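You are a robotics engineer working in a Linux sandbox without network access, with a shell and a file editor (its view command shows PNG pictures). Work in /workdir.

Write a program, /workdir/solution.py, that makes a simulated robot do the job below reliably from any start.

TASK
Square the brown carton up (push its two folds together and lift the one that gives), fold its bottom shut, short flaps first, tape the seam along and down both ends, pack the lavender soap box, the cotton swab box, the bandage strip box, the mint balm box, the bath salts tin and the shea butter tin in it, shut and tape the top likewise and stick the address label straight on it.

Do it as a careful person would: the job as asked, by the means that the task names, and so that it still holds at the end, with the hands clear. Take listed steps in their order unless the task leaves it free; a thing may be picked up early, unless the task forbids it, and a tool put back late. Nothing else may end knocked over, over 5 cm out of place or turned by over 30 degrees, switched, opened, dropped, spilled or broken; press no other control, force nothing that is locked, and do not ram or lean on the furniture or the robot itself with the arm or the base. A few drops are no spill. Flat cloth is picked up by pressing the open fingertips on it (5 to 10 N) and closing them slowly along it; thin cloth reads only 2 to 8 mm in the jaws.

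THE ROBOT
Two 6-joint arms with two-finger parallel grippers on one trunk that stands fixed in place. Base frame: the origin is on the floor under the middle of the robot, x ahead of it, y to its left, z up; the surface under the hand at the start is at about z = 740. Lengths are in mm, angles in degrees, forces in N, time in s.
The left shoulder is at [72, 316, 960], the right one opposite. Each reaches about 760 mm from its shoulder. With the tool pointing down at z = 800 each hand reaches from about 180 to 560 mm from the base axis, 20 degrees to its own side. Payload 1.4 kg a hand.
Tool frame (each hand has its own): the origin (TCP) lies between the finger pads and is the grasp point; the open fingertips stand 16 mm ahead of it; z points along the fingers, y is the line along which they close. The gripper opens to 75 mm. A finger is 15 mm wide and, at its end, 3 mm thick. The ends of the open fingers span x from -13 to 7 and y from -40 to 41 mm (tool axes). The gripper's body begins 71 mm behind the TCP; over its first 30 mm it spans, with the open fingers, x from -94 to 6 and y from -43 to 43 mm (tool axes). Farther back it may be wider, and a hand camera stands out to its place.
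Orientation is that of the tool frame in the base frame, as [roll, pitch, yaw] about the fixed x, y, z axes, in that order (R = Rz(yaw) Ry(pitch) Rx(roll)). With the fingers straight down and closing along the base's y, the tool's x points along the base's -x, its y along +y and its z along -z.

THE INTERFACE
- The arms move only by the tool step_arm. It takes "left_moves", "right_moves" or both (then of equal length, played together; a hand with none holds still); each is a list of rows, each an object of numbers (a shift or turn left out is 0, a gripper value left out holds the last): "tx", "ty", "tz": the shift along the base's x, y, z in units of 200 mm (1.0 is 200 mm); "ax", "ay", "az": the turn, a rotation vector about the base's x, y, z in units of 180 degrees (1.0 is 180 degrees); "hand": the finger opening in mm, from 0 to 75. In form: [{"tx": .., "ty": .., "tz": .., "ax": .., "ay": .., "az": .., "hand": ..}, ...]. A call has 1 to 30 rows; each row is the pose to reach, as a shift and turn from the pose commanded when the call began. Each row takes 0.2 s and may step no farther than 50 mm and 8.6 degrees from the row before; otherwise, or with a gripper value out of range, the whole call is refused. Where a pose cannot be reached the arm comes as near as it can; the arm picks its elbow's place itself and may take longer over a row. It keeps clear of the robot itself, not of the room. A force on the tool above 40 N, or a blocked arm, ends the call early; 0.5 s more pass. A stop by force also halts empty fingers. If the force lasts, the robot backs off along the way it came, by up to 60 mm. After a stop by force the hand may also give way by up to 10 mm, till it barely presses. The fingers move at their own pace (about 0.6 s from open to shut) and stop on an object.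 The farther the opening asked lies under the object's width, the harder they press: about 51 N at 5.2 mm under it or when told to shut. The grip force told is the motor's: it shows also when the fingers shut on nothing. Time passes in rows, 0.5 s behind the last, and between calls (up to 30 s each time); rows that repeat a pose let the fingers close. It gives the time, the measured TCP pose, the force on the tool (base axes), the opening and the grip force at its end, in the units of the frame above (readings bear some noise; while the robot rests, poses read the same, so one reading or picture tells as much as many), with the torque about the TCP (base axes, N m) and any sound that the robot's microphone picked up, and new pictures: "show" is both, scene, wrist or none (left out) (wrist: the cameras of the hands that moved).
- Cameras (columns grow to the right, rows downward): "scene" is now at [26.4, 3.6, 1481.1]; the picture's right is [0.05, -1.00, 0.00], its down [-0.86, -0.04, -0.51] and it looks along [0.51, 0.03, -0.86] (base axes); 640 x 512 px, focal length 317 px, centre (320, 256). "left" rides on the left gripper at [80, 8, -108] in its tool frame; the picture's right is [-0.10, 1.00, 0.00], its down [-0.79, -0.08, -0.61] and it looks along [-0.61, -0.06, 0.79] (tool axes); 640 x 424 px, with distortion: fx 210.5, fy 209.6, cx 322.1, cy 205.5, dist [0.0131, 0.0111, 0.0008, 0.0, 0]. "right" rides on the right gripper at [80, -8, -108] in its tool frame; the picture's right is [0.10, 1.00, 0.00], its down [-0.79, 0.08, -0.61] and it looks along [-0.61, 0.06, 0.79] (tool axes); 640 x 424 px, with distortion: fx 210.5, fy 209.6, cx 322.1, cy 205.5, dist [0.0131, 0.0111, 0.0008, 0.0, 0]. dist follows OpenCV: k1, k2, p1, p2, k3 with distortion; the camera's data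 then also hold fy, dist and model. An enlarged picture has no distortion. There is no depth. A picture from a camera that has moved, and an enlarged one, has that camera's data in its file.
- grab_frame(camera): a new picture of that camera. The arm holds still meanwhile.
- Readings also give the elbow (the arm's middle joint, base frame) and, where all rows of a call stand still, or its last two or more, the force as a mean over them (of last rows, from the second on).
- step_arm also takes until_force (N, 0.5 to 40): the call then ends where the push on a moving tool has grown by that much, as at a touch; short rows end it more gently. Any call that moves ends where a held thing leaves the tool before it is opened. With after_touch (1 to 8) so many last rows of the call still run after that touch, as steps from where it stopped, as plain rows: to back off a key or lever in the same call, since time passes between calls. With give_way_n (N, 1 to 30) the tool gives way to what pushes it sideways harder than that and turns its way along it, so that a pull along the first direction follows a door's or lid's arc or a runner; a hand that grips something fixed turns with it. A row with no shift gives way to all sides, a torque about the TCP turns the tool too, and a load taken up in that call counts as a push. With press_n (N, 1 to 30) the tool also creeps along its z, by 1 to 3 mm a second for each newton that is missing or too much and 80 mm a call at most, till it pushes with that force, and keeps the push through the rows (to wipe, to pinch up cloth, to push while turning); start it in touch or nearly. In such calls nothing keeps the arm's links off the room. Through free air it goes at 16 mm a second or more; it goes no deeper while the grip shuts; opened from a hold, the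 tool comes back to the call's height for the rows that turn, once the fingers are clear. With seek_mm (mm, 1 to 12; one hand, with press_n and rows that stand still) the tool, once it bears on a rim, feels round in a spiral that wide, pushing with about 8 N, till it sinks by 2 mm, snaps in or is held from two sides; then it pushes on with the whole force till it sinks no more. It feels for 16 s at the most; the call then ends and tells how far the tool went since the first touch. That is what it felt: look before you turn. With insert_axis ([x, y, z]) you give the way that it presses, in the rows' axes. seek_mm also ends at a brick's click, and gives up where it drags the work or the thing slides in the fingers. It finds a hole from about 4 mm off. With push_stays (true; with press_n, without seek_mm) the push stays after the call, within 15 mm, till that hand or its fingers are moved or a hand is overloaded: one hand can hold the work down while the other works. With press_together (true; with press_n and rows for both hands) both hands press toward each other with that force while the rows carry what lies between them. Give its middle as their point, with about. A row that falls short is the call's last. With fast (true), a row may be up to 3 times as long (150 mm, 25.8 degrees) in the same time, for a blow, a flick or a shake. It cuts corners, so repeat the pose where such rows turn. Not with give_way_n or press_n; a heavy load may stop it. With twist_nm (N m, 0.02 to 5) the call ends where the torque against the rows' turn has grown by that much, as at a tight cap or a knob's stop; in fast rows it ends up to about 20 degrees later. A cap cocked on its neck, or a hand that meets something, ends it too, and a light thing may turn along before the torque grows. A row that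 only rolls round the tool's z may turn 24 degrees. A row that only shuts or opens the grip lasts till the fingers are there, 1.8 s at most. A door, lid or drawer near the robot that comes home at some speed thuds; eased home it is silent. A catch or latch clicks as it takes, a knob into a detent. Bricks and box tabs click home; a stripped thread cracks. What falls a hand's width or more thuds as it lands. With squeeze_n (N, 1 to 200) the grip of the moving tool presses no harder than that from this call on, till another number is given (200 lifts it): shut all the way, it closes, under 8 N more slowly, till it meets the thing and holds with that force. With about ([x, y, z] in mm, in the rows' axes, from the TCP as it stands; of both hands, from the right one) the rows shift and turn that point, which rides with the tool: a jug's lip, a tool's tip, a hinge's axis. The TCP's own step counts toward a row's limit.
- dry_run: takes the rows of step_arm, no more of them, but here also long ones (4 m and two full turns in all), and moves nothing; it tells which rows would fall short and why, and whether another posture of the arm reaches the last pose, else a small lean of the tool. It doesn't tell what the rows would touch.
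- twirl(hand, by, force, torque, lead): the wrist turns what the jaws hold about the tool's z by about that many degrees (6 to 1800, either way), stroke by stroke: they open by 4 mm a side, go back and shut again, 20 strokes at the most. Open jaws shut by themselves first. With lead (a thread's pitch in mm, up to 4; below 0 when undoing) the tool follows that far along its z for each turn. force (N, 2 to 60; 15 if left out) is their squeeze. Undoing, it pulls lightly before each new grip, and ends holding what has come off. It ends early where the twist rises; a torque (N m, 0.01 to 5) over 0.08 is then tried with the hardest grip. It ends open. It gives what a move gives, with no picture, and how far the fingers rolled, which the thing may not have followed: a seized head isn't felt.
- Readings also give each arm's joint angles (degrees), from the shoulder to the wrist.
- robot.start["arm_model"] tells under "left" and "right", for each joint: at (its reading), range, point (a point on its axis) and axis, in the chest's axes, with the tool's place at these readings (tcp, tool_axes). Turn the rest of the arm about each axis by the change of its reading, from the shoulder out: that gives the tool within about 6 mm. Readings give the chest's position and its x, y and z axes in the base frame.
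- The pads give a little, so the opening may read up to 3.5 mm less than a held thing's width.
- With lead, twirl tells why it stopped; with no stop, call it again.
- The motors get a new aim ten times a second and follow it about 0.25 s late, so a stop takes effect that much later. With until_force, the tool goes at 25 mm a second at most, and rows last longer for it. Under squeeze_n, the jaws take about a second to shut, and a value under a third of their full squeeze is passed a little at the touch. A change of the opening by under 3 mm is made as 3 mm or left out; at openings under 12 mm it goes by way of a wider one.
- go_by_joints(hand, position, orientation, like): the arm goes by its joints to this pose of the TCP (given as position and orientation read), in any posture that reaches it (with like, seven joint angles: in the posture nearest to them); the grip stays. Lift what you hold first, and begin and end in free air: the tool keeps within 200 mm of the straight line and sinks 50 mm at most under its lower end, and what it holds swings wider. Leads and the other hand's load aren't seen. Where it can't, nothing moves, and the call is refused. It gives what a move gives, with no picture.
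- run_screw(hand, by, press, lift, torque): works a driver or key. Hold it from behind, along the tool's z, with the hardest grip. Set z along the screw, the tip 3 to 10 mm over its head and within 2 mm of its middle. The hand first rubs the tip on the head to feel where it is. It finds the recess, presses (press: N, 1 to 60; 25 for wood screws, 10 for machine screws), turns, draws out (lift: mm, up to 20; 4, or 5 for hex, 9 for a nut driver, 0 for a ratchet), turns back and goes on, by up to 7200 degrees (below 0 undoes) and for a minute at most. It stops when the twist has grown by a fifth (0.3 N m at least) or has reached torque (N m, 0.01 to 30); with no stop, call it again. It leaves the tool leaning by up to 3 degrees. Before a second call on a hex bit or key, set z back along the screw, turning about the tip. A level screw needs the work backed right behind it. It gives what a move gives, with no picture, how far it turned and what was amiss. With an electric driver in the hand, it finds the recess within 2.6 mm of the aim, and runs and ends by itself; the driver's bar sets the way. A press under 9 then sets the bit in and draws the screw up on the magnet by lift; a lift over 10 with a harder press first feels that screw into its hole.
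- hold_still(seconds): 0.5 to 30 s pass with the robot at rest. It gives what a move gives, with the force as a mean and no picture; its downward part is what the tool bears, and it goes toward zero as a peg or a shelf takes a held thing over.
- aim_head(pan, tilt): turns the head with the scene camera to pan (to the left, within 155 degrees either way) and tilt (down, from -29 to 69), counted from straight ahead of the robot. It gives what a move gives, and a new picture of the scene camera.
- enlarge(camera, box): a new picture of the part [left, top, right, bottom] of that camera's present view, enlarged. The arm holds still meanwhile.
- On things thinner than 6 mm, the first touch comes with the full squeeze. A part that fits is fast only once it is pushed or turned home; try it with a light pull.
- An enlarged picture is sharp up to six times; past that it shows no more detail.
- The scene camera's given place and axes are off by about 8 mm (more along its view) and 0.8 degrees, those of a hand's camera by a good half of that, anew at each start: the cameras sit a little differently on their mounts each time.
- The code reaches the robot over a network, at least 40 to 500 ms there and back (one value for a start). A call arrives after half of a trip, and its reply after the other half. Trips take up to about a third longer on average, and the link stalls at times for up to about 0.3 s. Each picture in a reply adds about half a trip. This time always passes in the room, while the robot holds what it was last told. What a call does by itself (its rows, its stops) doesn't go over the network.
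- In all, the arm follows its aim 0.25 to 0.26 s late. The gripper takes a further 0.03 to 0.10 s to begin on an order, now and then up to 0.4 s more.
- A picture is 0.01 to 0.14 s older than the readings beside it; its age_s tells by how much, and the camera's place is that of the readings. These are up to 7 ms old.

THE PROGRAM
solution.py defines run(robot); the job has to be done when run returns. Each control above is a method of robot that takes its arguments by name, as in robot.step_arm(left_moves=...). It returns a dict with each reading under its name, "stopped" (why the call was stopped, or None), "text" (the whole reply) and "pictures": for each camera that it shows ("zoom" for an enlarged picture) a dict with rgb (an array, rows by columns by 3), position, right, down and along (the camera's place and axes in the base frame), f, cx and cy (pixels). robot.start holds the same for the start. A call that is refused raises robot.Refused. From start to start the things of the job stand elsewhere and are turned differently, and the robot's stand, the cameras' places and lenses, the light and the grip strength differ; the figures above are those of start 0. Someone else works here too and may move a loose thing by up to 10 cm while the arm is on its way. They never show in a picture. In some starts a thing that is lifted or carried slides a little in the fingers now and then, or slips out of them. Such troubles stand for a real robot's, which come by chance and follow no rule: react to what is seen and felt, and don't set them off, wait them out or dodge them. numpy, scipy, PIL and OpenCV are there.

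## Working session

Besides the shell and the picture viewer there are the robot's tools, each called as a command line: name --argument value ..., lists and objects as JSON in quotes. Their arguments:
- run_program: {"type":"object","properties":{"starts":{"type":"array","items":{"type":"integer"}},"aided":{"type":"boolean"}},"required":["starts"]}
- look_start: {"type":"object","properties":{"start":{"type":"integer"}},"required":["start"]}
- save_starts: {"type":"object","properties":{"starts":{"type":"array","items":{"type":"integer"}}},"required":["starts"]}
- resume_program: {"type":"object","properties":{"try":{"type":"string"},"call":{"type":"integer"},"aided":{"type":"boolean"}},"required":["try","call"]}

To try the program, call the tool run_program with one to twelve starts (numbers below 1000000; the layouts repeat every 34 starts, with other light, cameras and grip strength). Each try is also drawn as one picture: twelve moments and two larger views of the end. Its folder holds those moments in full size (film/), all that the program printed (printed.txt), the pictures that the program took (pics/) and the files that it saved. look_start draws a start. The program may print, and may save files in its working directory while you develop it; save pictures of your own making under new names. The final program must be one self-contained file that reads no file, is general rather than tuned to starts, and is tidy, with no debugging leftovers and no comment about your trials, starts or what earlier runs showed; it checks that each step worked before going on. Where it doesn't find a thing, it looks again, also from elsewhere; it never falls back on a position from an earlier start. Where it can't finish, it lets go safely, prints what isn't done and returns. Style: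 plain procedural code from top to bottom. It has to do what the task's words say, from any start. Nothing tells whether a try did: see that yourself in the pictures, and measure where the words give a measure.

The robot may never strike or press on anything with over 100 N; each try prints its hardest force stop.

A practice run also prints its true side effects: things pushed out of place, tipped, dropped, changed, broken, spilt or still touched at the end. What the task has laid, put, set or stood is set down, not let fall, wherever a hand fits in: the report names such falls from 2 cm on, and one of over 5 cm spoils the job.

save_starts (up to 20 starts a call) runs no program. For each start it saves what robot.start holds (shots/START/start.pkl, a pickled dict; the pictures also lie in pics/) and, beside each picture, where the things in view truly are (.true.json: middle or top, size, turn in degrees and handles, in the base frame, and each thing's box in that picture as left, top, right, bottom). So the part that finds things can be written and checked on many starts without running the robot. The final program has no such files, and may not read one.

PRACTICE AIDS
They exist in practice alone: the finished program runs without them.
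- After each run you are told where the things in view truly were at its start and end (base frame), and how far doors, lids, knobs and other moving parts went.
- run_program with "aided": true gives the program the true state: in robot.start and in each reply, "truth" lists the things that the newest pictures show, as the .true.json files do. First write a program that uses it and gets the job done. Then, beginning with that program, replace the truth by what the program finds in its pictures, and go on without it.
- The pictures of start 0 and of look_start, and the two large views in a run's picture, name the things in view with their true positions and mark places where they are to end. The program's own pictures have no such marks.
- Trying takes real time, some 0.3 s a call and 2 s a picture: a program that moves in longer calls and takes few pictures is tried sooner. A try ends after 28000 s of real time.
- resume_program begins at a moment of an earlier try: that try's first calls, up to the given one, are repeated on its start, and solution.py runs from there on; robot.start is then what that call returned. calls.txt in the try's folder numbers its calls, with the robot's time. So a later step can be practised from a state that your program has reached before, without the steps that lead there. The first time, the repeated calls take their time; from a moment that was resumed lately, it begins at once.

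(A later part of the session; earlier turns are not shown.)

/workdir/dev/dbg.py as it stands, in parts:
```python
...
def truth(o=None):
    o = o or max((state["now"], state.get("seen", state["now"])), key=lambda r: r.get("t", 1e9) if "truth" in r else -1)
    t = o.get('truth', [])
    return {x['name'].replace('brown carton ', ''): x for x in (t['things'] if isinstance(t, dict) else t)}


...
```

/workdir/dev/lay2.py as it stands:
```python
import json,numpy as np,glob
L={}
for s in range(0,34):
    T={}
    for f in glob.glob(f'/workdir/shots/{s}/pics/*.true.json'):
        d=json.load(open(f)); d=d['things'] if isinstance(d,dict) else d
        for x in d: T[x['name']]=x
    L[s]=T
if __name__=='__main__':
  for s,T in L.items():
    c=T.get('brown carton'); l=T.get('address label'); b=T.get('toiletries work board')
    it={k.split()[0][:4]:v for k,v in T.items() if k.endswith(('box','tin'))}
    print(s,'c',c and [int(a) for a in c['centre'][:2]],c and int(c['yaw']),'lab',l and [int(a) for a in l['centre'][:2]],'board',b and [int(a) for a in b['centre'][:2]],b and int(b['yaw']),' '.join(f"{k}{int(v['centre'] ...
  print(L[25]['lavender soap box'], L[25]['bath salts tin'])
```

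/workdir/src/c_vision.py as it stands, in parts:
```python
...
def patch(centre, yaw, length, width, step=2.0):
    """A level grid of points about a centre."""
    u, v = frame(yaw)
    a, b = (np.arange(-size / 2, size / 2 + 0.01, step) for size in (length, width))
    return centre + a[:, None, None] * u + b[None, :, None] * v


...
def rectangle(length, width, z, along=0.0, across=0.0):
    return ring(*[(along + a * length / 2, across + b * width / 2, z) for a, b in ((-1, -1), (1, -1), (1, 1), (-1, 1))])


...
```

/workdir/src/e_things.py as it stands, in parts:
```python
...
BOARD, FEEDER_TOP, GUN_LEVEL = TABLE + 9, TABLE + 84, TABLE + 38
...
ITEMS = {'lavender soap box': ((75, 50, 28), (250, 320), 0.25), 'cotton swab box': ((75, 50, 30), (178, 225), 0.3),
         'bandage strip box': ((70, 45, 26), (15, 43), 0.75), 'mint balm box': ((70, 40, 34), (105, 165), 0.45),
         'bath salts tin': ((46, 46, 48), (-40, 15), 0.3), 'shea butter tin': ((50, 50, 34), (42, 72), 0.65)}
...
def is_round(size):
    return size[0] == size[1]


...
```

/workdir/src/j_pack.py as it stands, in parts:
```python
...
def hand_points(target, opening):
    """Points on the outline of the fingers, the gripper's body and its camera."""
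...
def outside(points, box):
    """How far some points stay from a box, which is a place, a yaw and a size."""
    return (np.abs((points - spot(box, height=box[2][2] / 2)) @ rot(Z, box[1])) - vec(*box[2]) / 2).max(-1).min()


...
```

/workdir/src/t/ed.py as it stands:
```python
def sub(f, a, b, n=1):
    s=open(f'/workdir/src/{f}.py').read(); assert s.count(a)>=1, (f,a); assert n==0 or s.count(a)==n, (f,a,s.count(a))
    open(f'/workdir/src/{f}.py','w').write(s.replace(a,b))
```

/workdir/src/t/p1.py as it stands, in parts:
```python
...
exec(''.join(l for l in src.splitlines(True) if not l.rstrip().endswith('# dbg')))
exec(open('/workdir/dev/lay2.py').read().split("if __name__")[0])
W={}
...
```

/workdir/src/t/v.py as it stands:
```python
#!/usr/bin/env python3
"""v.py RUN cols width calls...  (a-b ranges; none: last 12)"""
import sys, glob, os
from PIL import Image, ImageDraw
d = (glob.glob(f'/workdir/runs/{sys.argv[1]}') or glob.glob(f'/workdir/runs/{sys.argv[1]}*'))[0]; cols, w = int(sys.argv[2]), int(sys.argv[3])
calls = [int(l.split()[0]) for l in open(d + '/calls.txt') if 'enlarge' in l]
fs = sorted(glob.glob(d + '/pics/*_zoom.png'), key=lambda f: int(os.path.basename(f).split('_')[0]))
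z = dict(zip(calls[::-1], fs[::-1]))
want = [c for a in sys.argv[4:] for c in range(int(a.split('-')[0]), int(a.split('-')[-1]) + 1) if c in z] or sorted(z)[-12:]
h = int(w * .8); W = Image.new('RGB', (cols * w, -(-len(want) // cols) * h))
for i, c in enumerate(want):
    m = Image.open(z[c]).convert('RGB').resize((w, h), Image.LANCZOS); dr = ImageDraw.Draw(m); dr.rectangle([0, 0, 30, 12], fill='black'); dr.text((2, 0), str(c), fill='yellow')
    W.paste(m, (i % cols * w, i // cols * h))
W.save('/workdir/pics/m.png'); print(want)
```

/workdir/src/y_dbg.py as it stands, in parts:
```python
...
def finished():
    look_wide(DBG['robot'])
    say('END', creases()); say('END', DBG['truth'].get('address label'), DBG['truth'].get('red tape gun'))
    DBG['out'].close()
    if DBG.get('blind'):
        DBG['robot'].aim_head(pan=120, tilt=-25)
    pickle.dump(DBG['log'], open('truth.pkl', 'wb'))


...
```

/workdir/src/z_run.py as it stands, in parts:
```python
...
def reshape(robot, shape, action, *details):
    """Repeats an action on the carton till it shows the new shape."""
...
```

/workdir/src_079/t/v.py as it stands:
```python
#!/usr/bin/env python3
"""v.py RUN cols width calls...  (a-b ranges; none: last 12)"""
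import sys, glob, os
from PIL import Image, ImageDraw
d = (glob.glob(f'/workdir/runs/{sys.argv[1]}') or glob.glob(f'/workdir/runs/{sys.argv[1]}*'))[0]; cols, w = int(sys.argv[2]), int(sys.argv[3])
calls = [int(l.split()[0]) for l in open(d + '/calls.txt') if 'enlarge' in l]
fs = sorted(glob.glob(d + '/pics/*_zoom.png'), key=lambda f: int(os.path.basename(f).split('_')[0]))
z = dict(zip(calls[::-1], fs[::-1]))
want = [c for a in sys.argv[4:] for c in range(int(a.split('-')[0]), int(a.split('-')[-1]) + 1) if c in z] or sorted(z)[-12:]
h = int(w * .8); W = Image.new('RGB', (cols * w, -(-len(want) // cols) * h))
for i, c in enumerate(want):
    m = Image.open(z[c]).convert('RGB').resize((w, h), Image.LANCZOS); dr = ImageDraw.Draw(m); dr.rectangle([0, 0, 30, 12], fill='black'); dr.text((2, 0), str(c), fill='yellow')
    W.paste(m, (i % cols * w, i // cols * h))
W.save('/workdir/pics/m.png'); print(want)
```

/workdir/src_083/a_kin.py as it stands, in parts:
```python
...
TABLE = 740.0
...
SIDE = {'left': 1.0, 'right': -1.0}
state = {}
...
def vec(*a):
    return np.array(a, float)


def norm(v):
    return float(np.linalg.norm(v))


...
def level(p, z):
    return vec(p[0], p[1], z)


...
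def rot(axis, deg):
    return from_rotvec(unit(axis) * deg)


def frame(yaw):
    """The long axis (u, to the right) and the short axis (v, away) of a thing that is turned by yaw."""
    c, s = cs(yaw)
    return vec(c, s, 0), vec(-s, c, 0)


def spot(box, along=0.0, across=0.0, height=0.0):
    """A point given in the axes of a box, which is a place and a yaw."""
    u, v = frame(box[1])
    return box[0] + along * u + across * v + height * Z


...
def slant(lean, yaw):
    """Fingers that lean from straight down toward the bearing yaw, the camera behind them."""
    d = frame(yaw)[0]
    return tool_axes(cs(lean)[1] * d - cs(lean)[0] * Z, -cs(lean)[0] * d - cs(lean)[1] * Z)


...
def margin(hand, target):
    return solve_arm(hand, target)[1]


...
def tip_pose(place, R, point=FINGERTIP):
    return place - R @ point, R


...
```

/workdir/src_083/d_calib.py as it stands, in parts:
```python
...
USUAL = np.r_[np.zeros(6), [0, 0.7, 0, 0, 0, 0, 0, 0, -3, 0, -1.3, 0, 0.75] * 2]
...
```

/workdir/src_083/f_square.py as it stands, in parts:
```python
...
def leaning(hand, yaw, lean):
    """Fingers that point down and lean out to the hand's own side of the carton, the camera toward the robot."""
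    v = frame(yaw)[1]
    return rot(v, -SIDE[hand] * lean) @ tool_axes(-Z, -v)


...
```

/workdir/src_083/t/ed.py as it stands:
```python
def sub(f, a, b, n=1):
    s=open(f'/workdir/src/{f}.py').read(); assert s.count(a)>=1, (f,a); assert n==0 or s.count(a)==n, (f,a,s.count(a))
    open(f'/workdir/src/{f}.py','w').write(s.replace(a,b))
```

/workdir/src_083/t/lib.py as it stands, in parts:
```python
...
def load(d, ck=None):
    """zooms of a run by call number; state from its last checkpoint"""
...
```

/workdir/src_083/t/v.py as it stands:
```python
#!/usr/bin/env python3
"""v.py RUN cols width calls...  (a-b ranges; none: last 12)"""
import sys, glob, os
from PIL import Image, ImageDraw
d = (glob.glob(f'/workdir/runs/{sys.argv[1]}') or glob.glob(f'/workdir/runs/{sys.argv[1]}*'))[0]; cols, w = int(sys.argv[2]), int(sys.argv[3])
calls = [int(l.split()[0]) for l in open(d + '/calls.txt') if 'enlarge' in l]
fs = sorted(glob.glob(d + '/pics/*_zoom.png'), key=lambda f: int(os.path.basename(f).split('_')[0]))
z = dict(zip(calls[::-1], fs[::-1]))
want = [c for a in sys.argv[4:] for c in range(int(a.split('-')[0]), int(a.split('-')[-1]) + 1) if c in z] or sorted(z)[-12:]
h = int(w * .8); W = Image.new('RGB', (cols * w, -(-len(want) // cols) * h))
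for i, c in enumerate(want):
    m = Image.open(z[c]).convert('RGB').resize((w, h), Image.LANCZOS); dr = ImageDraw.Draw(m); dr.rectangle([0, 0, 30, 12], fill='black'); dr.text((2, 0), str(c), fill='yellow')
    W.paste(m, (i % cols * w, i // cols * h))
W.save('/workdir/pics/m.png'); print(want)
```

```bash
cd /workdir; sed -n '/stage 7/,$p' runs/086_start1/log.txt | cut -c1-170 | grep -v "in:"; python3 - <<'E'
import pickle
log=pickle.load(open('runs/086_start21/truth.pkl','rb'))
last=None
for c,t in log.items():
    b=t.get('toiletries work board')
    if b and (b['centre'],b['yaw'])!=last: last=(b['centre'],b['yaw']); print(c,last)
E
grep "stage" runs/086_start21/log.txt
```

```text
#249 == stage 7 packing t=556
#250   saw lavender soap box [693.4 521.5] 105.6 score 0.72 err [-0.6 -1.5] 0.6
#251   saw cotton swab box [722.5 415.1] 105.5 score 0.66 err [-1.5 -1.9] 0.5
#252   saw bandage strip box [610.6 498.5] 104.4 score 0.62 err [-1.4 -1.5] -0.6
#253   saw mint balm box [639.6 392.5] 105.0 score 0.74 err [-2.4 -1.5] 0.0
#254   saw bath salts tin [532.2 476.2] 0.0 score 0.68 err [-2.8 -2.8] 75.0
#255   saw shea butter tin [561.7 370.7] 0.0 score 0.59 err [-2.3 -2.3] 75.0
#258   inside mint balm box [0 0 57 0 7 3] [0 0 27.2 0 0 0]
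#258 packing bath salts tin 0 120.00
#260   saw bath salts tin [532.7 476.7] 0.0 score 0.60 err [-2.3 -2.3] 75.0
#262 gripped  | l p[533 476 783] e[0 -0 -0] a[-0 -0 -0] F[-5 -3 0] g44
#267 down  | l p[435 41 793] e[-3 0 -1] a[-0 1 0] F[-0 0 0] g44
#271   saw (98, (0, 0)) [397 63.1] -125.1 score 1.01 err [-5.3 -2] 0.9
#271 drawing bandage strip box 15 -6 -113 [558.3 483.6 749]
#274 drawn  | l p[543 477 778] e[-0 -3 -2] a[-0 0 0] F[6 2 -2] g0
#277   saw (98, (0, 0)) [397 63.1] -125.1 score 1.01 err [-5.3 -2] 0.9
#278   saw bandage strip box [583.7 499.7] 106.2 score 0.59 err [4.7 8.7] 0.2
#278 drawing bandage strip box 15 -6 90 [568 448.3 749]
#281 drawn  | l p[565 442 783] e[4 4 1] a[1 -1 -0] F[6 2 0] g0
#284   saw (98, (0, 0)) [397 63.1] -125.1 score 1.01 err [-5.3 -2] 0.9
#285   saw bandage strip box [533.7 465.9] 94.4 score 0.58 err [-2.3 -1.1] -0.6
#285 packing bandage strip box 35 94.36
#287   saw bandage strip box [533.9 466.1] 94.9 score 0.63 err [-2.1 -0.9] -0.1
#289 gripped  | l p[535 456 771] e[-0 0 -1] a[0 0 0] F[-2 -0 0] g44
#294 down  | l p[400 -13 784] e[-1 2 0] a[0 0 0] F[0 1 2] g44
#298   saw (98, (0, 0)) [399.6 59.1] -124.0 score 1.00 err [-4.2 -0.8] -0.0
#298 drawing lavender soap box 33 5.05 113 [532.2 476.2 749]
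#301 drawn  | l p[500 466 773] e[-2 0 -2] a[0 0 0] F[3 1 -2] g0
#304   saw (98, (0, 0)) [399.1 59.1] -123.8 score 1.01 err [-4.7 -0.8] 0.2
#305   saw lavender soap box [664.8 524.4] 102.7 score 0.46 err [7.8 12.4] -2.3
#308   inside lavender soap box [0 0 63 0 95 2] [0 0 27.4 0 0 0]
#312 carried  | l p[425 71 894] e[-0 1 -1] a[-0 -0 0] F[-2 3 -2] g3 | r p[513 -133 894] e[-2 -2 -1] a[-1 0 -0] F[-3 -2 -1] g3
#316   saw (98, (0, 0)) [465.7 -32.3] -67.6 score 1.02 err [-2.8 -7.2] 0.4
#316 goal [470 -30 740] -66
#317   saw lavender soap box [654.8 510.8] 104.5 score 0.71 [75 28 50] err [-2.2 -1.2] -0.5
#321 carried  | l p[461 157 895] e[1 1 -0] a[0 -0 1] F[-2 0 -1] g3 | r p[332 -25 895] e[-2 0 0] a[0 1 0] F[-0 2 -0] g3
#325   saw (98, (0, 0)) [399.4 63.9] -125.9 score 1.05 err [-3.9 -1.2] 0.1
#325 goal [397.1 65.6 740] -124.81
#325 drawing lavender soap box 28 -6 113 [558.3 483.6 749]
#328 drawn  | l p[538 477 796] e[-2 0 -2] a[0 1 -0] F[4 1 -2] g0
#331   saw (98, (0, 0)) [399.4 63.9] -125.9 score 1.04 err [-3.9 -1.2] 0.1
#332   saw lavender soap box [618.5 501.1] 105.0 score 0.67 [75 50 28] err [-1.5 -1.9] 0.0
#332 drawing lavender soap box 15 5.09 113 [532.2 476.2 749]
#335 drawn  | l p[505 467 782] e[-2 0 -1] a[0 1 -0] F[4 1 -2] g0
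#338   saw (98, (0, 0)) [399.4 63.9] -125.9 score 1.03 err [-3.9 -1.2] 0.1
#339   saw lavender soap box [588.4 503.4] 104.4 score 0.41 err [6.4 11.4] -0.6
#342   inside lavender soap box [0 0 63 0 95 3] [0 0 26.6 0 0 0]
#346 carried  | l p[425 71 896] e[-0 1 1] a[0 0 0] F[-3 4 -3] g3 | r p[514 -133 895] e[-1 -2 -0] a[-1 0 0] F[-7 -2 -2] g3
#350   saw (98, (0, 0)) [464.3 -32.3] -67.4 score 1.00 err [-3.7 -6] -0.4
#350 goal [470 -30 740] -66
#351   saw lavender soap box [580.8 491] 103.8 score 0.72 [75 28 50] err [-1.2 -1] -1.2
#355 carried  | l p[459 158 895] e[-0 2 -0] a[0 -0 1] F[-0 0 0] g3 | r p[333 -26 895] e[-1 -1 0] a[0 1 0] F[-2 -4 -2] g3
#359   saw (98, (0, 0)) [398.5 65.6] -126.2 score 1.05 err [-3.6 -1.5] 0.8
#359 goal [397.1 65.6 740] -124.81
#359 packing lavender soap box 28 110.07
#361   saw lavender soap box [580.3 491] 104.4 score 0.61 err [-1.7 -1] -0.6
#363 gripped  | l p[583 481 790] e[-0 -0 1] a[0 -0 -0] F[4 0 3] g28
#367 down  | l p[471 83 796] e[-3 -0 -1] a[0 1 -0] F[-1 0 1] g28
#371   saw (98, (0, 0)) [399.9 64.7] -126.2 score 1.04 err [-4.2 -1.4] 0.8
#371 drawing mint balm box 15 0 -113 [558.3 483.6 749]
#374 drawn  | l p[541 486 788] e[-1 -2 -2] a[-1 0 0] F[5 2 -0] g0
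#377   saw (98, (0, 0)) [399.9 64.7] -126.2 score 1.04 err [-4.2 -1.4] 0.8
#378   saw mint balm box [594.2 437] 89.9 score 0.64 err [-1.8 -1] -1.1
#378 packing mint balm box 35 98.19
#380   saw mint balm box [594.2 436.5] 90.1 score 0.55 err [-1.8 -1.5] -0.9
#382 gripped  | l p[595 427 778] e[1 -1 2] a[0 -0 0] F[-5 -0 2] g42
#387 down  | l p[349 25 781] e[-0 0 1] a[0 -0 -0] F[1 -0 0] g39
#391   saw (98, (0, 0)) [399.4 65.2] -126.3 score 1.03 err [-4.7 -0.9] 0.7
#391 packing shea butter tin 0 120.00
#393   saw shea butter tin [561.2 370.7] 0.0 score 0.52 err [-2.8 -2.3] 75.0
#395 gripped  | l p[562 371 772] e[-0 0 0] a[-0 -0 0] F[-2 -0 -1] g48
#400 down  | l p[387 78 782] e[-2 -1 1] a[-0 0 0] F[-1 0 1] g48
#404   saw (98, (0, 0)) [399.4 65.2] -126.3 score 1.04 err [-3.7 -1.9] 0.7
#408 carried  | l p[424 72 894] e[-1 2 -1] a[0 0 0] F[-3 4 -2] g3 | r p[513 -133 895] e[-2 -2 -0] a[-1 1 0] F[-6 -1 -2] g3
#412   saw (98, (0, 0)) [464.6 -31.7] -67.5 score 1.01 err [-2.9 -7.6] 0.5
#412 goal [470 -30 740] -66
#417 STOPPED the hand does not reach the cotton swab box
#418 END c[537 4 790] y-68.0 t90 
#418 END [530 -398 824] y-90.0 t0 [398 -342 778] y-88.0 t0
2 ([475.0, 439.0, 744.0], -121.0)
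76 ([472.0, 491.0, 744.0], -106.0)
#0 == stage 0 calibrating t=0
#53 == stage 1 finding the things t=96
#59 == stage 2 squaring the carton up t=108
#97 == stage 3 standing it bottom up t=246
#107 == stage 4 folding the bottom shut t=276
#144 == stage 5 taping the bottom t=386
#232 == stage 6 turning it upright t=580
#256 == stage 7 packing t=662
#343 == stage 8 bringing it back t=908
#352 == stage 9 folding the top shut t=937
#389 == stage 10 taping the top t=1046
#459 == stage 11 putting the tape gun back t=1203
#480 == stage 12 sticking the label on t=1241
#529 == stage 13 end t=1369
```

```bash
cd /workdir/src; cat > /tmp/r.py <<'E'
exec(open('/workdir/src/t/lib.py').read())
state['errors']={h:USUAL[6:19] for h in SIDE}
for lean in (15,22,30,38,45,50,56,62,68,74):
    out=[]
    for roll in (0,60,90,113):
        R=slant(lean,10)@rot(Z,roll)
        r=max(r for r in range(400,800,2) if margin('left',tip_pose(vec(60,300,BOARD+28)+r*frame(10)[0],R))>2.5 or r==400)
        t=tip_pose(vec(0,0,0),R); P=hand_points(t,0); P=P[np.linalg.norm(P,axis=1)>60]
        out.append((r,round(P[:,2].min())))
    print(lean,out)
E
python3 /tmp/r.py; cd /workdir; sed -n '/stage 2/,/stage 3/p' runs/086_start21/log.txt | cut -c1-200;  sed -n '/stage 2/,/stage 3/p' runs/086_start33/log.txt | cut -c1-200; python3 src/t/v.py 086_start21 3 460 58-85
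```

```text
15 [(544, 58), (564, 52), (586, 50), (602, 44)]
22 [(576, 58), (596, 50), (616, 46), (634, 37)]
30 [(612, 52), (630, 45), (650, 40), (666, 29)]
38 [(646, 32), (664, 40), (682, 34), (696, 19)]
45 [(674, 15), (690, 33), (704, 28), (718, 8)]
50 [(694, 2), (706, 25), (720, 23), (730, -3)]
56 [(714, -13), (724, 11), (734, 13), (744, -15)]
62 [(730, -28), (738, -2), (746, 3), (752, -27)]
68 [(744, -43), (750, -16), (754, -7), (758, -38)]
74 [(756, -57), (756, -29), (758, -17), (760, -49)]
#59 == stage 2 squaring the carton up t=108
#62 dragged  | l p[473 187 762] e[-4 -7 9] a[-3 2 1] F[-4 -2 6] g0 | r p[471 -16 763] e[-5 5 9] a[2 2 0] F[1 -0 7] g0
#65   saw flat [496.1 87.1] -90.9 score 1.02 err [5.4 -0.9] 0.1
#67 down  | l p[499 283 759] e[-2 -12 13] a[-4 1 0] F[1 -2 13] g0 | r p[494 -120 753] e[1 1 6] a[0 0 0] F[-4 -2 8] g0
#67 -2.04
#69 squeezed  | l p[493 222 776] e[0 1 -0] a[0 -0 -0] F[0 -0 -1] g0 | r p[495 -20 772] e[-2 -11 -5] a[-3 1 -0] F[7 1 -1] g0
#69   span 226.21 354
#70 MISHAP the fingertips have missed the folds
#76   saw flat [513.8 169.4] -96.5 score 1.14 0.55
#76 lbf=0
#79 dragged  | l p[461 185 762] e[-1 2 5] a[-0 0 0] F[4 5 6] g0 | r p[462 -17 763] e[2 15 14] a[5 1 -0] F[4 3 8] g0
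#82   saw flat [485.5 87.5] -90.4 score 1.08 err [5.8 -0.5] 0.6
#84 down  | l p[487 292 753] e[-2 -4 7] a[-1 1 0] F[2 0 8] g0 | r p[485 -118 753] e[0 2 5] a[0 0 -0] F[-4 -1 7] g0
#84 -2.18
#86 squeezed  | l p[486 282 755] e[5 59 -22] a[16 -3 -4] F[-4 25 6] g0 | r p[482 -80 757] e[-6 -71 -20] a[-18 0 1] F[-5 -28 1] g0
#86   span 353.75 354
#87 9  | l p[486 282 755] e[5 59 -22] a[16 -3 -4] F[-4 26 6] g0 | r p[481 -79 777] e[-6 -71 -23] a[-19 0 1] F[6 -22 0] g0
#88 68  | l p[487 289 754] e[-0 11 1] a[2 -0 -1] F[-5 4 5] g0 | r p[484 1 885] e[-0 -7 -3] a[-2 -0 0] F[-1 -3 0] g0
#88   span 306.02 312
#91 135  | l p[486 176 757] e[1 8 -10] a[3 -0 0] F[-0 4 -6] g0 | r p[481 13 857] e[-4 -8 15] a[0 1 -0] F[1 -10 19] g0
#96   saw tube [480.7 52.1] -90.2 score 0.96 0.65 err [2.7 4.1] -0.2
#96 c[478 48 742] y-90.0 t0 
#97 == stage 3 standing it bottom up t=246
#109 == stage 2 squaring the carton up t=173
#112 dragged  | l p[473 14 762] e[2 -3 7] a[-2 0 0] F[-5 5 6] g0 | r p[462 -186 764] e[-11 12 13] a[4 4 -1] F[-6 2 8] g0
#115   saw flat [490.5 -81.9] -94.6 score 0.99 err [8.2 -0.2] 0.4
#118 dragged  | l p[468 19 761] e[13 -10 12] a[-4 -2 0] F[7 1 8] g0 | r p[457 -182 764] e[0 4 7] a[2 0 -0] F[-2 -1 7] g0
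#121   saw flat [486 -83.3] -92.7 score 0.97 err [4.4 -2.5] 1.3
#123 down  | l p[495 121 752] e[-1 -5 7] a[-2 1 0] F[4 0 7] g0 | r p[478 -284 758] e[-0 6 10] a[2 0 0] F[-0 3 18] g0
#123 3.59
#125 squeezed  | l p[491 110 755] e[3 59 -23] a[15 -2 -1] F[3 27 6] g0 | r p[480 -252 760] e[-0 -64 -17] a[-18 -1 2] F[0 -25 1] g0
#125   span 353.77 354
#126 9  | l p[491 110 755] e[3 59 -23] a[15 -2 -1] F[2 27 6] g0 | r p[482 -251 780] e[3 -65 -20] a[-18 -2 3] F[1 -26 -0] g0
#127 68  | l p[494 123 753] e[-1 15 1] a[3 -0 -1] F[6 8 7] g0 | r p[478 -225 877] e[-5 -62 -11] a[-17 -0 2] F[-4 -24 6] g0
#127   span 361.94 312
#128 MISHAP the carton tilts but does not open
#134   saw flat [488.3 -94.8] -91.9 score 1.03 0.63 err [5.3 -2.9] 1.1
#134 c[487 -15 742] y-93.0 t0 
#136 down  | l p[495 111 752] e[-1 -3 7] a[-1 0 0] F[-3 1 8] g0 | r p[479 -291 764] e[-3 10 16] a[3 1 0] F[-2 4 25] g0
#136 4.00
#138 squeezed  | l p[491 101 755] e[3 61 -23] a[16 -2 -1] F[5 27 6] g0 | r p[483 -261 761] e[0 -62 -16] a[-17 -2 3] F[-4 -23 1] g0
#138   span 353.49 354
#139 9  | l p[491 101 755] e[3 61 -23] a[16 -2 -1] F[4 28 6] g0 | r p[483 -259 782] e[1 -62 -18] a[-17 -2 3] F[4 -23 1] g0
#140 68  | l p[494 108 753] e[-1 11 1] a[3 0 -1] F[-4 8 6] g0 | r p[485 -189 890] e[-0 -14 2] a[-3 -1 0] F[-3 -8 9] g0
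#140   span 316.41 312
#143 135  | l p[488 -5 751] e[0 8 -14] a[4 0 1] F[0 3 -8] g0 | r p[480 -163 864] e[-7 -2 20] a[2 2 -0] F[-1 -12 28] g0
#148   saw tube [480.2 -154.2] -93.8 score 1.17 0.69 err [5.2 4.8] 0.2
#148 c[475 -159 742] y-94.0 t0 rbf=0 bbf=0
#149 == stage 3 standing it bottom up t=308
[58, 65, 76, 82]
```

View /workdir/pics/m.png

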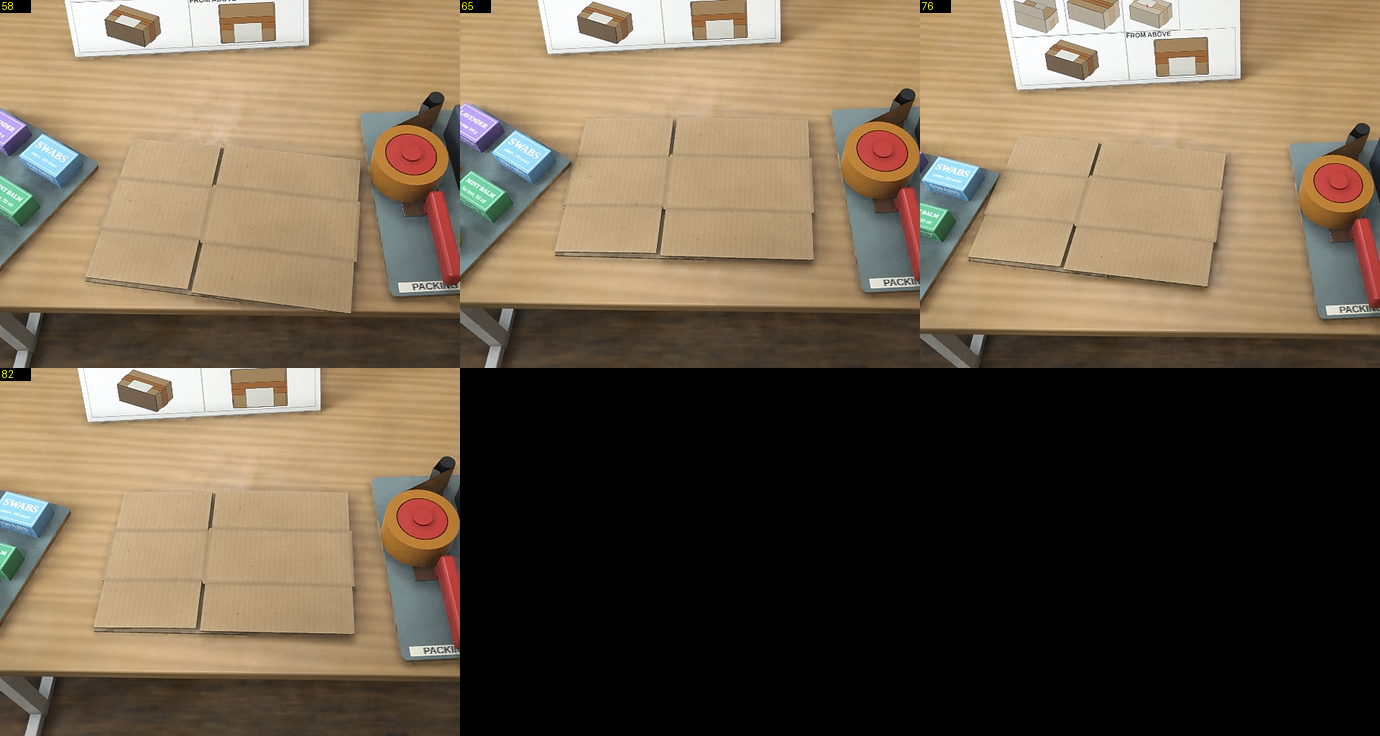

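```bash
cd /workdir/src; python3 - <<'E'
import sys; sys.path.insert(0,'t')
from ed import sub
sub('j_pack','''    """How far some points stay from a box, which is a place, a yaw and a size."""
    return (np.abs((points - spot(box, height=box[2][2] / 2)) @ rot(Z, box[1])) - vec(*box[2]) / 2).max(-1).min()
''','''    """How far some points stay from a box or a round thing, which is a place, a yaw and a size."""
    off = np.abs((points - spot(box, height=box[2][2] / 2)) @ rot(Z, box[1]))
    if is_round(box[2]):
        off[..., 0] = np.hypot(off[..., 0], off[..., 1])
    return (off - vec(*box[2]) / 2).max(-1).min()
''')
E
cat > /tmp/r.py <<'E'
exec(open('/workdir/src/t/lib.py').read())
exec(open('/workdir/dev/lay2.py').read().split("if __name__")[0])
state['errors']={h:USUAL[6:19] for h in SIDE}
def hp(t):
    fingers = [(x, s * thick, z) for z in np.arange(16,-56,-4) for back, thick in [(np.interp(-z,[-16,14,40,55],[-5,-32,-62,-94]),np.interp(-z,[-16,14,40,55],[3.3,8,17,25]))] for x in np.linspace(back, 6, 6) for s in (-1, 1)]
    return t[0]+np.array(fingers)@t[1].T
def rooms(box,B):
    hands = [hp(tip_pose(spot(box, along, 0, 0), leaning(hand, box[1], lean))) for hand, along, lean in (('left', -197, 22), ('right', 203, 6))]
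    c=patch(spot(box, height=4), box[1], 382, 248, 124).reshape(-1, 3)
    c=np.vstack([np.linspace(a,b,30) for a,b in np.array(rectangle(382,248,4))])@rot(Z,box[1]).T+box[0]
    return [min(outside(p,b) for b in B) for p in (*hands,c)]
for n in range(34):
    T=L[n]; l=T['address label']; lab=level(l['centre'],TABLE),l['yaw']+90
    items=[(level(T[k]['centre'],BOARD),T[k]['yaw'],ITEMS[k][0]) for k in ITEMS]
    board=level(np.mean([b[0] for b in items],0),TABLE),items[0][1],(220,260,9)
    B=items+[board,(spot(lab,-26,63),lab[1],(320,250,9)),(spot(lab,9,136),0,(106,106,62))]
    g=vec(min(490, lab[0][0] + 15), lab[0][1] + 418, TABLE), -90
    best=max(((min(rooms((g[0]+vec(dx,dy,0),-90+a),B))-abs(dx)/10-abs(dy)/20-abs(a)/2,dx,dy,a) for dx in range(-60,1,15) for dy in range(-20,41,5) for a in (-8,-4,0,4,8)))
    print(n,lab[0][:2],round(lab[1]),np.round(rooms(g,B)),best[1:],np.round(rooms((g[0]+vec(*best[1:3],0),-90+best[3]),B)), (np.array(T['red tape gun']['centre'])-lab[0])[:2]@rot(Z,lab[1])[:2,:2]//1 if 'red tape gun' in T else '')
E
python3 /tmp/r.py
```

```text
0 [ 480. -398.] 0 [13. -1. 36.] (0, 10, 0) [ 9.  6. 26.] 
1 [ 530. -398.] 0 [42. -1. 38.] (-60, 40, 4) [42. 42. 43.] 
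2 [ 430. -448.] 0 [19. -1. 37.] (-45, 25, 0) [17. 21. 20.] 
3 [ 464. -433.] 4 [48. -1. 29.] (0, 35, 0) [30. 31. 58.] 
4 [ 530. -498.] 0 [52. -1. 38.] (0, 35, 0) [33. 31. 45.] 
5 [ 466. -440.] 3 [ 6. -1. -4.] (0, 0, 0) [ 6. -1. -4.] 
6 [ 430. -448.] 0 [ 3. -1. 17.] (0, 0, 8) [ 7.  7. 14.] 
7 [ 530. -448.] 0 [65. -1. 38.] (0, 40, 0) [37. 36. 77.] 
8 [ 480. -398.] 0 [53. -1. 38.] (0, 35, 0) [33. 31. 57.] [-27. 126.]
9 [ 568. -371.] 2 [25. -1. 37.] (-60, 25, 8) [35. 38. 35.] 
10 [ 469. -420.] 1 [ 7. -1. 22.] (0, 15, -8) [ 9.  9. 10.] 
11 [ 561. -426.] 2 [37. -1. 37.] (0, 25, 0) [18. 21. 31.] 
12 [ 480. -348.] 0 [33. -1. 38.] (0, 25, -4) [24. 20. 27.] 
13 [ 430. -498.] 0 [ 7. -1. 22.] (-45, 15, 0) [11. 11. 11.] 
14 [ 565. -434.] 2 [14. -1. 31.] (-60, 0, 0) [17. 18. 39.] 
15 [ 418. -492.] 3 [30. -1. 31.] (0, 15, 8) [21. 23. 43.] 
16 [ 512. -378.] -1 [17. -1. 36.] (0, 15, 0) [11. 11. 35.] [-28. 126.]
17 [ 464. -390.] 2 [70. -1. 34.] (0, 40, 4) [39. 38. 74.] 
18 [ 465. -442.] 2 [30. -1. 31.] (0, 10, 8) [19. 17. 35.] 
19 [ 411. -474.] -3 [-1. -1.  9.] (-30, 5, 0) [7. 3. 7.] 
20 [ 515. -350.] 1 [45. -1. 37.] (0, 35, 0) [27. 30. 36.] 
21 [ 515. -330.] 4 [-6. -1. -2.] (0, -5, 0) [-4. -4.  1.] 
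22 [ 414. -377.] 1 [41. -1. 37.] (0, 30, -4) [27. 25. 30.] 
23 [ 480. -348.] 0 [67. -1. 38.] (0, 40, 0) [39. 36. 51.] 
24 [ 462. -427.] -1 [20. -1. 36.] (0, 15, 0) [11. 11. 24.] 
25 [ 430. -498.] 0 [17. -1. 31.] (0, 15, 0) [ 7. 11. 16.] 
26 [ 566. -317.] 4 [34. -1. 17.] (-60, 40, 8) [68. 50. 58.] [-29. 126.]
27 [ 520. -426.] 3 [33. -1. 34.] (0, 20, 0) [17. 15. 37.] 
28 [ 593. -451.] 1 [ 8.  3. 13.] (-15, -5, -4) [10. 13. 14.] 
29 [ 580. -398.] 0 [33.  2. 38.] (-45, 10, 0) [29. 25. 49.] 
30 [ 480. -498.] 0 [70. -1. 38.] (0, 40, 8) [42. 41. 64.] 
31 [ 565. -426.] 0 [22. -1. 38.] (-30, 5, -8) [20. 19. 29.] 
32 [ 464. -380.] -3 [42. -1. 33.] (0, 30, 0) [27. 27. 46.] 
33 [ 530. -498.] 0 [12. -1. 29.] (-60, 15, 0) [14. 14. 17.] 
```

```bash
cd /workdir/src; sed -i 's/for dx in range(-60,1,15) for dy in range(-20,41,5) for a in (-8,-4,0,4,8)/for dx in range(-120,1,15) if g[0][0]+dx>max(385,lab[0][0]-110) for dy in range(-20,51,5) for a in (-12,-8,-4,0,4,8,12)/; s/for n in range(34)/for n in (5,6,10,13,19,21,24,25,28,33,0,16)/; s/min(rooms((g\[0\]+vec(dx,dy,0),-90+a),B))-abs(dx)\/10-abs(dy)\/20-abs(a)\/2/min(16,*(np.array(rooms((g[0]+vec(dx,dy,0),-90+a),B))+[0,0,3]))-abs(dx)\/30-abs(dy)\/50-abs(a)\/4/' /tmp/r.py; python3 /tmp/r.py; cd /workdir; grep -h " down  | l.*| r" runs/086*/log.txt runs/079*/log.txt runs/083*/log.txt | awk '$4 ~ /^l/ {print}' | grep "g0 |" | cut -c1-160;  grep -h -A1 "dragged" runs/086*/log.txt | grep saw
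```

```text
5 [ 466. -440.] 3 [ 6. -1. -4.] (0, 0, 0) [ 6. -1. -4.] 
6 [ 430. -448.] 0 [ 3. -1. 17.] (0, -10, 12) [ 9. 12.  7.] 
10 [ 469. -420.] 1 [ 7. -1. 22.] (0, -5, 12) [14. 15. 14.] 
13 [ 430. -498.] 0 [ 7. -1. 22.] (0, -5, 12) [17. 15. 12.] 
19 [ 411. -474.] -3 [-1. -1.  9.] (0, -5, 12) [ 7. 11.  9.] 
21 [ 515. -330.] 4 [-6. -1. -2.] (-75, -10, -12) [ 7. 14.  8.] 
24 [ 462. -427.] -1 [20. -1. 36.] (0, 0, 12) [17. 17. 16.] 
25 [ 430. -498.] 0 [17. -1. 31.] (0, -5, 12) [11. 15. 12.] 
28 [ 593. -451.] 1 [ 8.  3. 13.] (0, -5, -8) [16. 12.  7.] 
33 [ 530. -498.] 0 [12. -1. 29.] (-60, 15, 4) [17. 18. 14.] 
0 [ 480. -398.] 0 [13. -1. 36.] (0, -5, 12) [11. 11. 12.] 
16 [ 512. -378.] -1 [17. -1. 36.] (-75, 5, -8) [18. 17. 29.] [-28. 126.]
#73 down  | l p[497 220 753] e[-0 -5 7] a[-1 0 0] F[-0 0 8] g0 | r p[481 -185 753] e[-0 5 5] a[1 0 -0] F[1 2 6] g0
#67 down  | l p[499 223 752] e[0 -3 7] a[-1 0 0] F[-4 -0 7] g0 | r p[490 -187 754] e[1 2 6] a[1 -0 0] F[-1 0 8] g0
#73 down  | l p[481 244 753] e[-1 -4 7] a[-1 0 0] F[-6 0 7] g0 | r p[501 -165 754] e[0 2 6] a[0 -0 -0] F[-6 -1 6] g0
#67 down  | l p[499 283 759] e[-2 -12 13] a[-4 1 0] F[1 -2 13] g0 | r p[494 -120 753] e[1 1 6] a[0 0 0] F[-4 -2 8] g0
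#84 down  | l p[487 292 753] e[-2 -4 7] a[-1 1 0] F[2 0 8] g0 | r p[485 -118 753] e[0 2 5] a[0 0 -0] F[-4 -1 7] g0
#117 down  | l p[483 307 753] e[-0 -3 7] a[-1 0 0] F[-5 -0 7] g0 | r p[498 -103 754] e[0 3 7] a[1 -0 0] F[-6 -2 9] g0
#123 down  | l p[495 121 752] e[-1 -5 7] a[-2 1 0] F[4 0 7] g0 | r p[478 -284 758] e[-0 6 10] a[2 0 0] F[-0 3 18] g0
#136 down  | l p[495 111 752] e[-1 -3 7] a[-1 0 0] F[-3 1 8] g0 | r p[479 -291 764] e[-3 10 16] a[3 1 0] F[-2 4 25] g0
#68 down  | l p[490 223 753] e[-1 -4 7] a[-2 0 0] F[3 0 8] g0 | r p[489 -187 759] e[-0 -1 1] a[-0 -0 0] F[0 -0 1] g0
#68 down  | l p[456 119 753] e[-1 -5 7] a[-2 1 0] F[2 1 10] g0 | r p[445 -289 761] e[0 0 3] a[-0 0 0] F[-0 -0 3] g0
#82 down  | l p[436 146 753] e[-1 -5 6] a[-2 0 0] F[3 -0 7] g0 | r p[408 -262 760] e[-2 0 2] a[-0 -0 0] F[0 0 1] g0
#68 down  | l p[496 291 753] e[-2 -4 7] a[-1 1 0] F[-2 0 7] g0 | r p[495 -119 759] e[1 -1 2] a[-0 -0 0] F[0 -1 2] g0
#68 down  | l p[440 248 753] e[-1 -4 6] a[-1 1 0] F[-2 -0 9] g0 | r p[418 -161 759] e[0 -0 1] a[-0 -0 1] F[-2 -1 2] g0
#68 down  | l p[481 305 754] e[-2 -4 8] a[-2 1 0] F[-0 0 9] g0 | r p[496 -104 759] e[-0 -1 1] a[-0 -0 0] F[-5 -2 1] g0
#93 down  | l p[489 301 754] e[-1 -7 8] a[-2 1 0] F[1 1 10] g0 | r p[492 -106 761] e[1 -1 3] a[-1 -0 0] F[-4 -1 1] g0
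#118 down  | l p[481 128 754] e[-0 -6 8] a[-2 0 0] F[3 0 10] g0 | r p[504 -281 759] e[-1 -1 1] a[-0 0 0] F[2 -0 -0] g0
#118 down  | l p[501 249 753] e[-1 -3 7] a[-1 0 1] F[-3 0 8] g0 | r p[476 -161 759] e[-1 -1 1] a[-0 0 0] F[-4 -1 2] g0
#117 down  | l p[502 247 753] e[-1 -4 7] a[-1 0 0] F[-2 0 7] g0 | r p[474 -160 754] e[-0 4 6] a[1 0 0] F[-3 0 8] g0
#65   saw flat [490.5 20.5] -94.6 score 1.00 err [8.9 0.3] -0.6
#71   saw flat [488.3 16] -92.2 score 1.00 err [9 -0] -0.2
#65   saw flat [493.3 17.6] -91.3 score 0.94 err [1.6 -0.4] -0.3
#65   saw flat [490.9 42.6] -85.6 score 0.99 err [1.5 0.4] 0.4
#71   saw flat [490.5 40] -87.3 score 1.00 err [1.5 0.9] -0.3
#65   saw flat [496.1 87.1] -90.9 score 1.02 err [5.4 -0.9] 0.1
#82   saw flat [485.5 87.5] -90.4 score 1.08 err [5.8 -0.5] 0.6
#115   saw flat [489.3 101.4] -88.0 score 1.07
#115   saw flat [490.5 -81.9] -94.6 score 0.99 err [8.2 -0.2] 0.4
#121   saw flat [486 -83.3] -92.7 score 0.97 err [4.4 -2.5] 1.3
```

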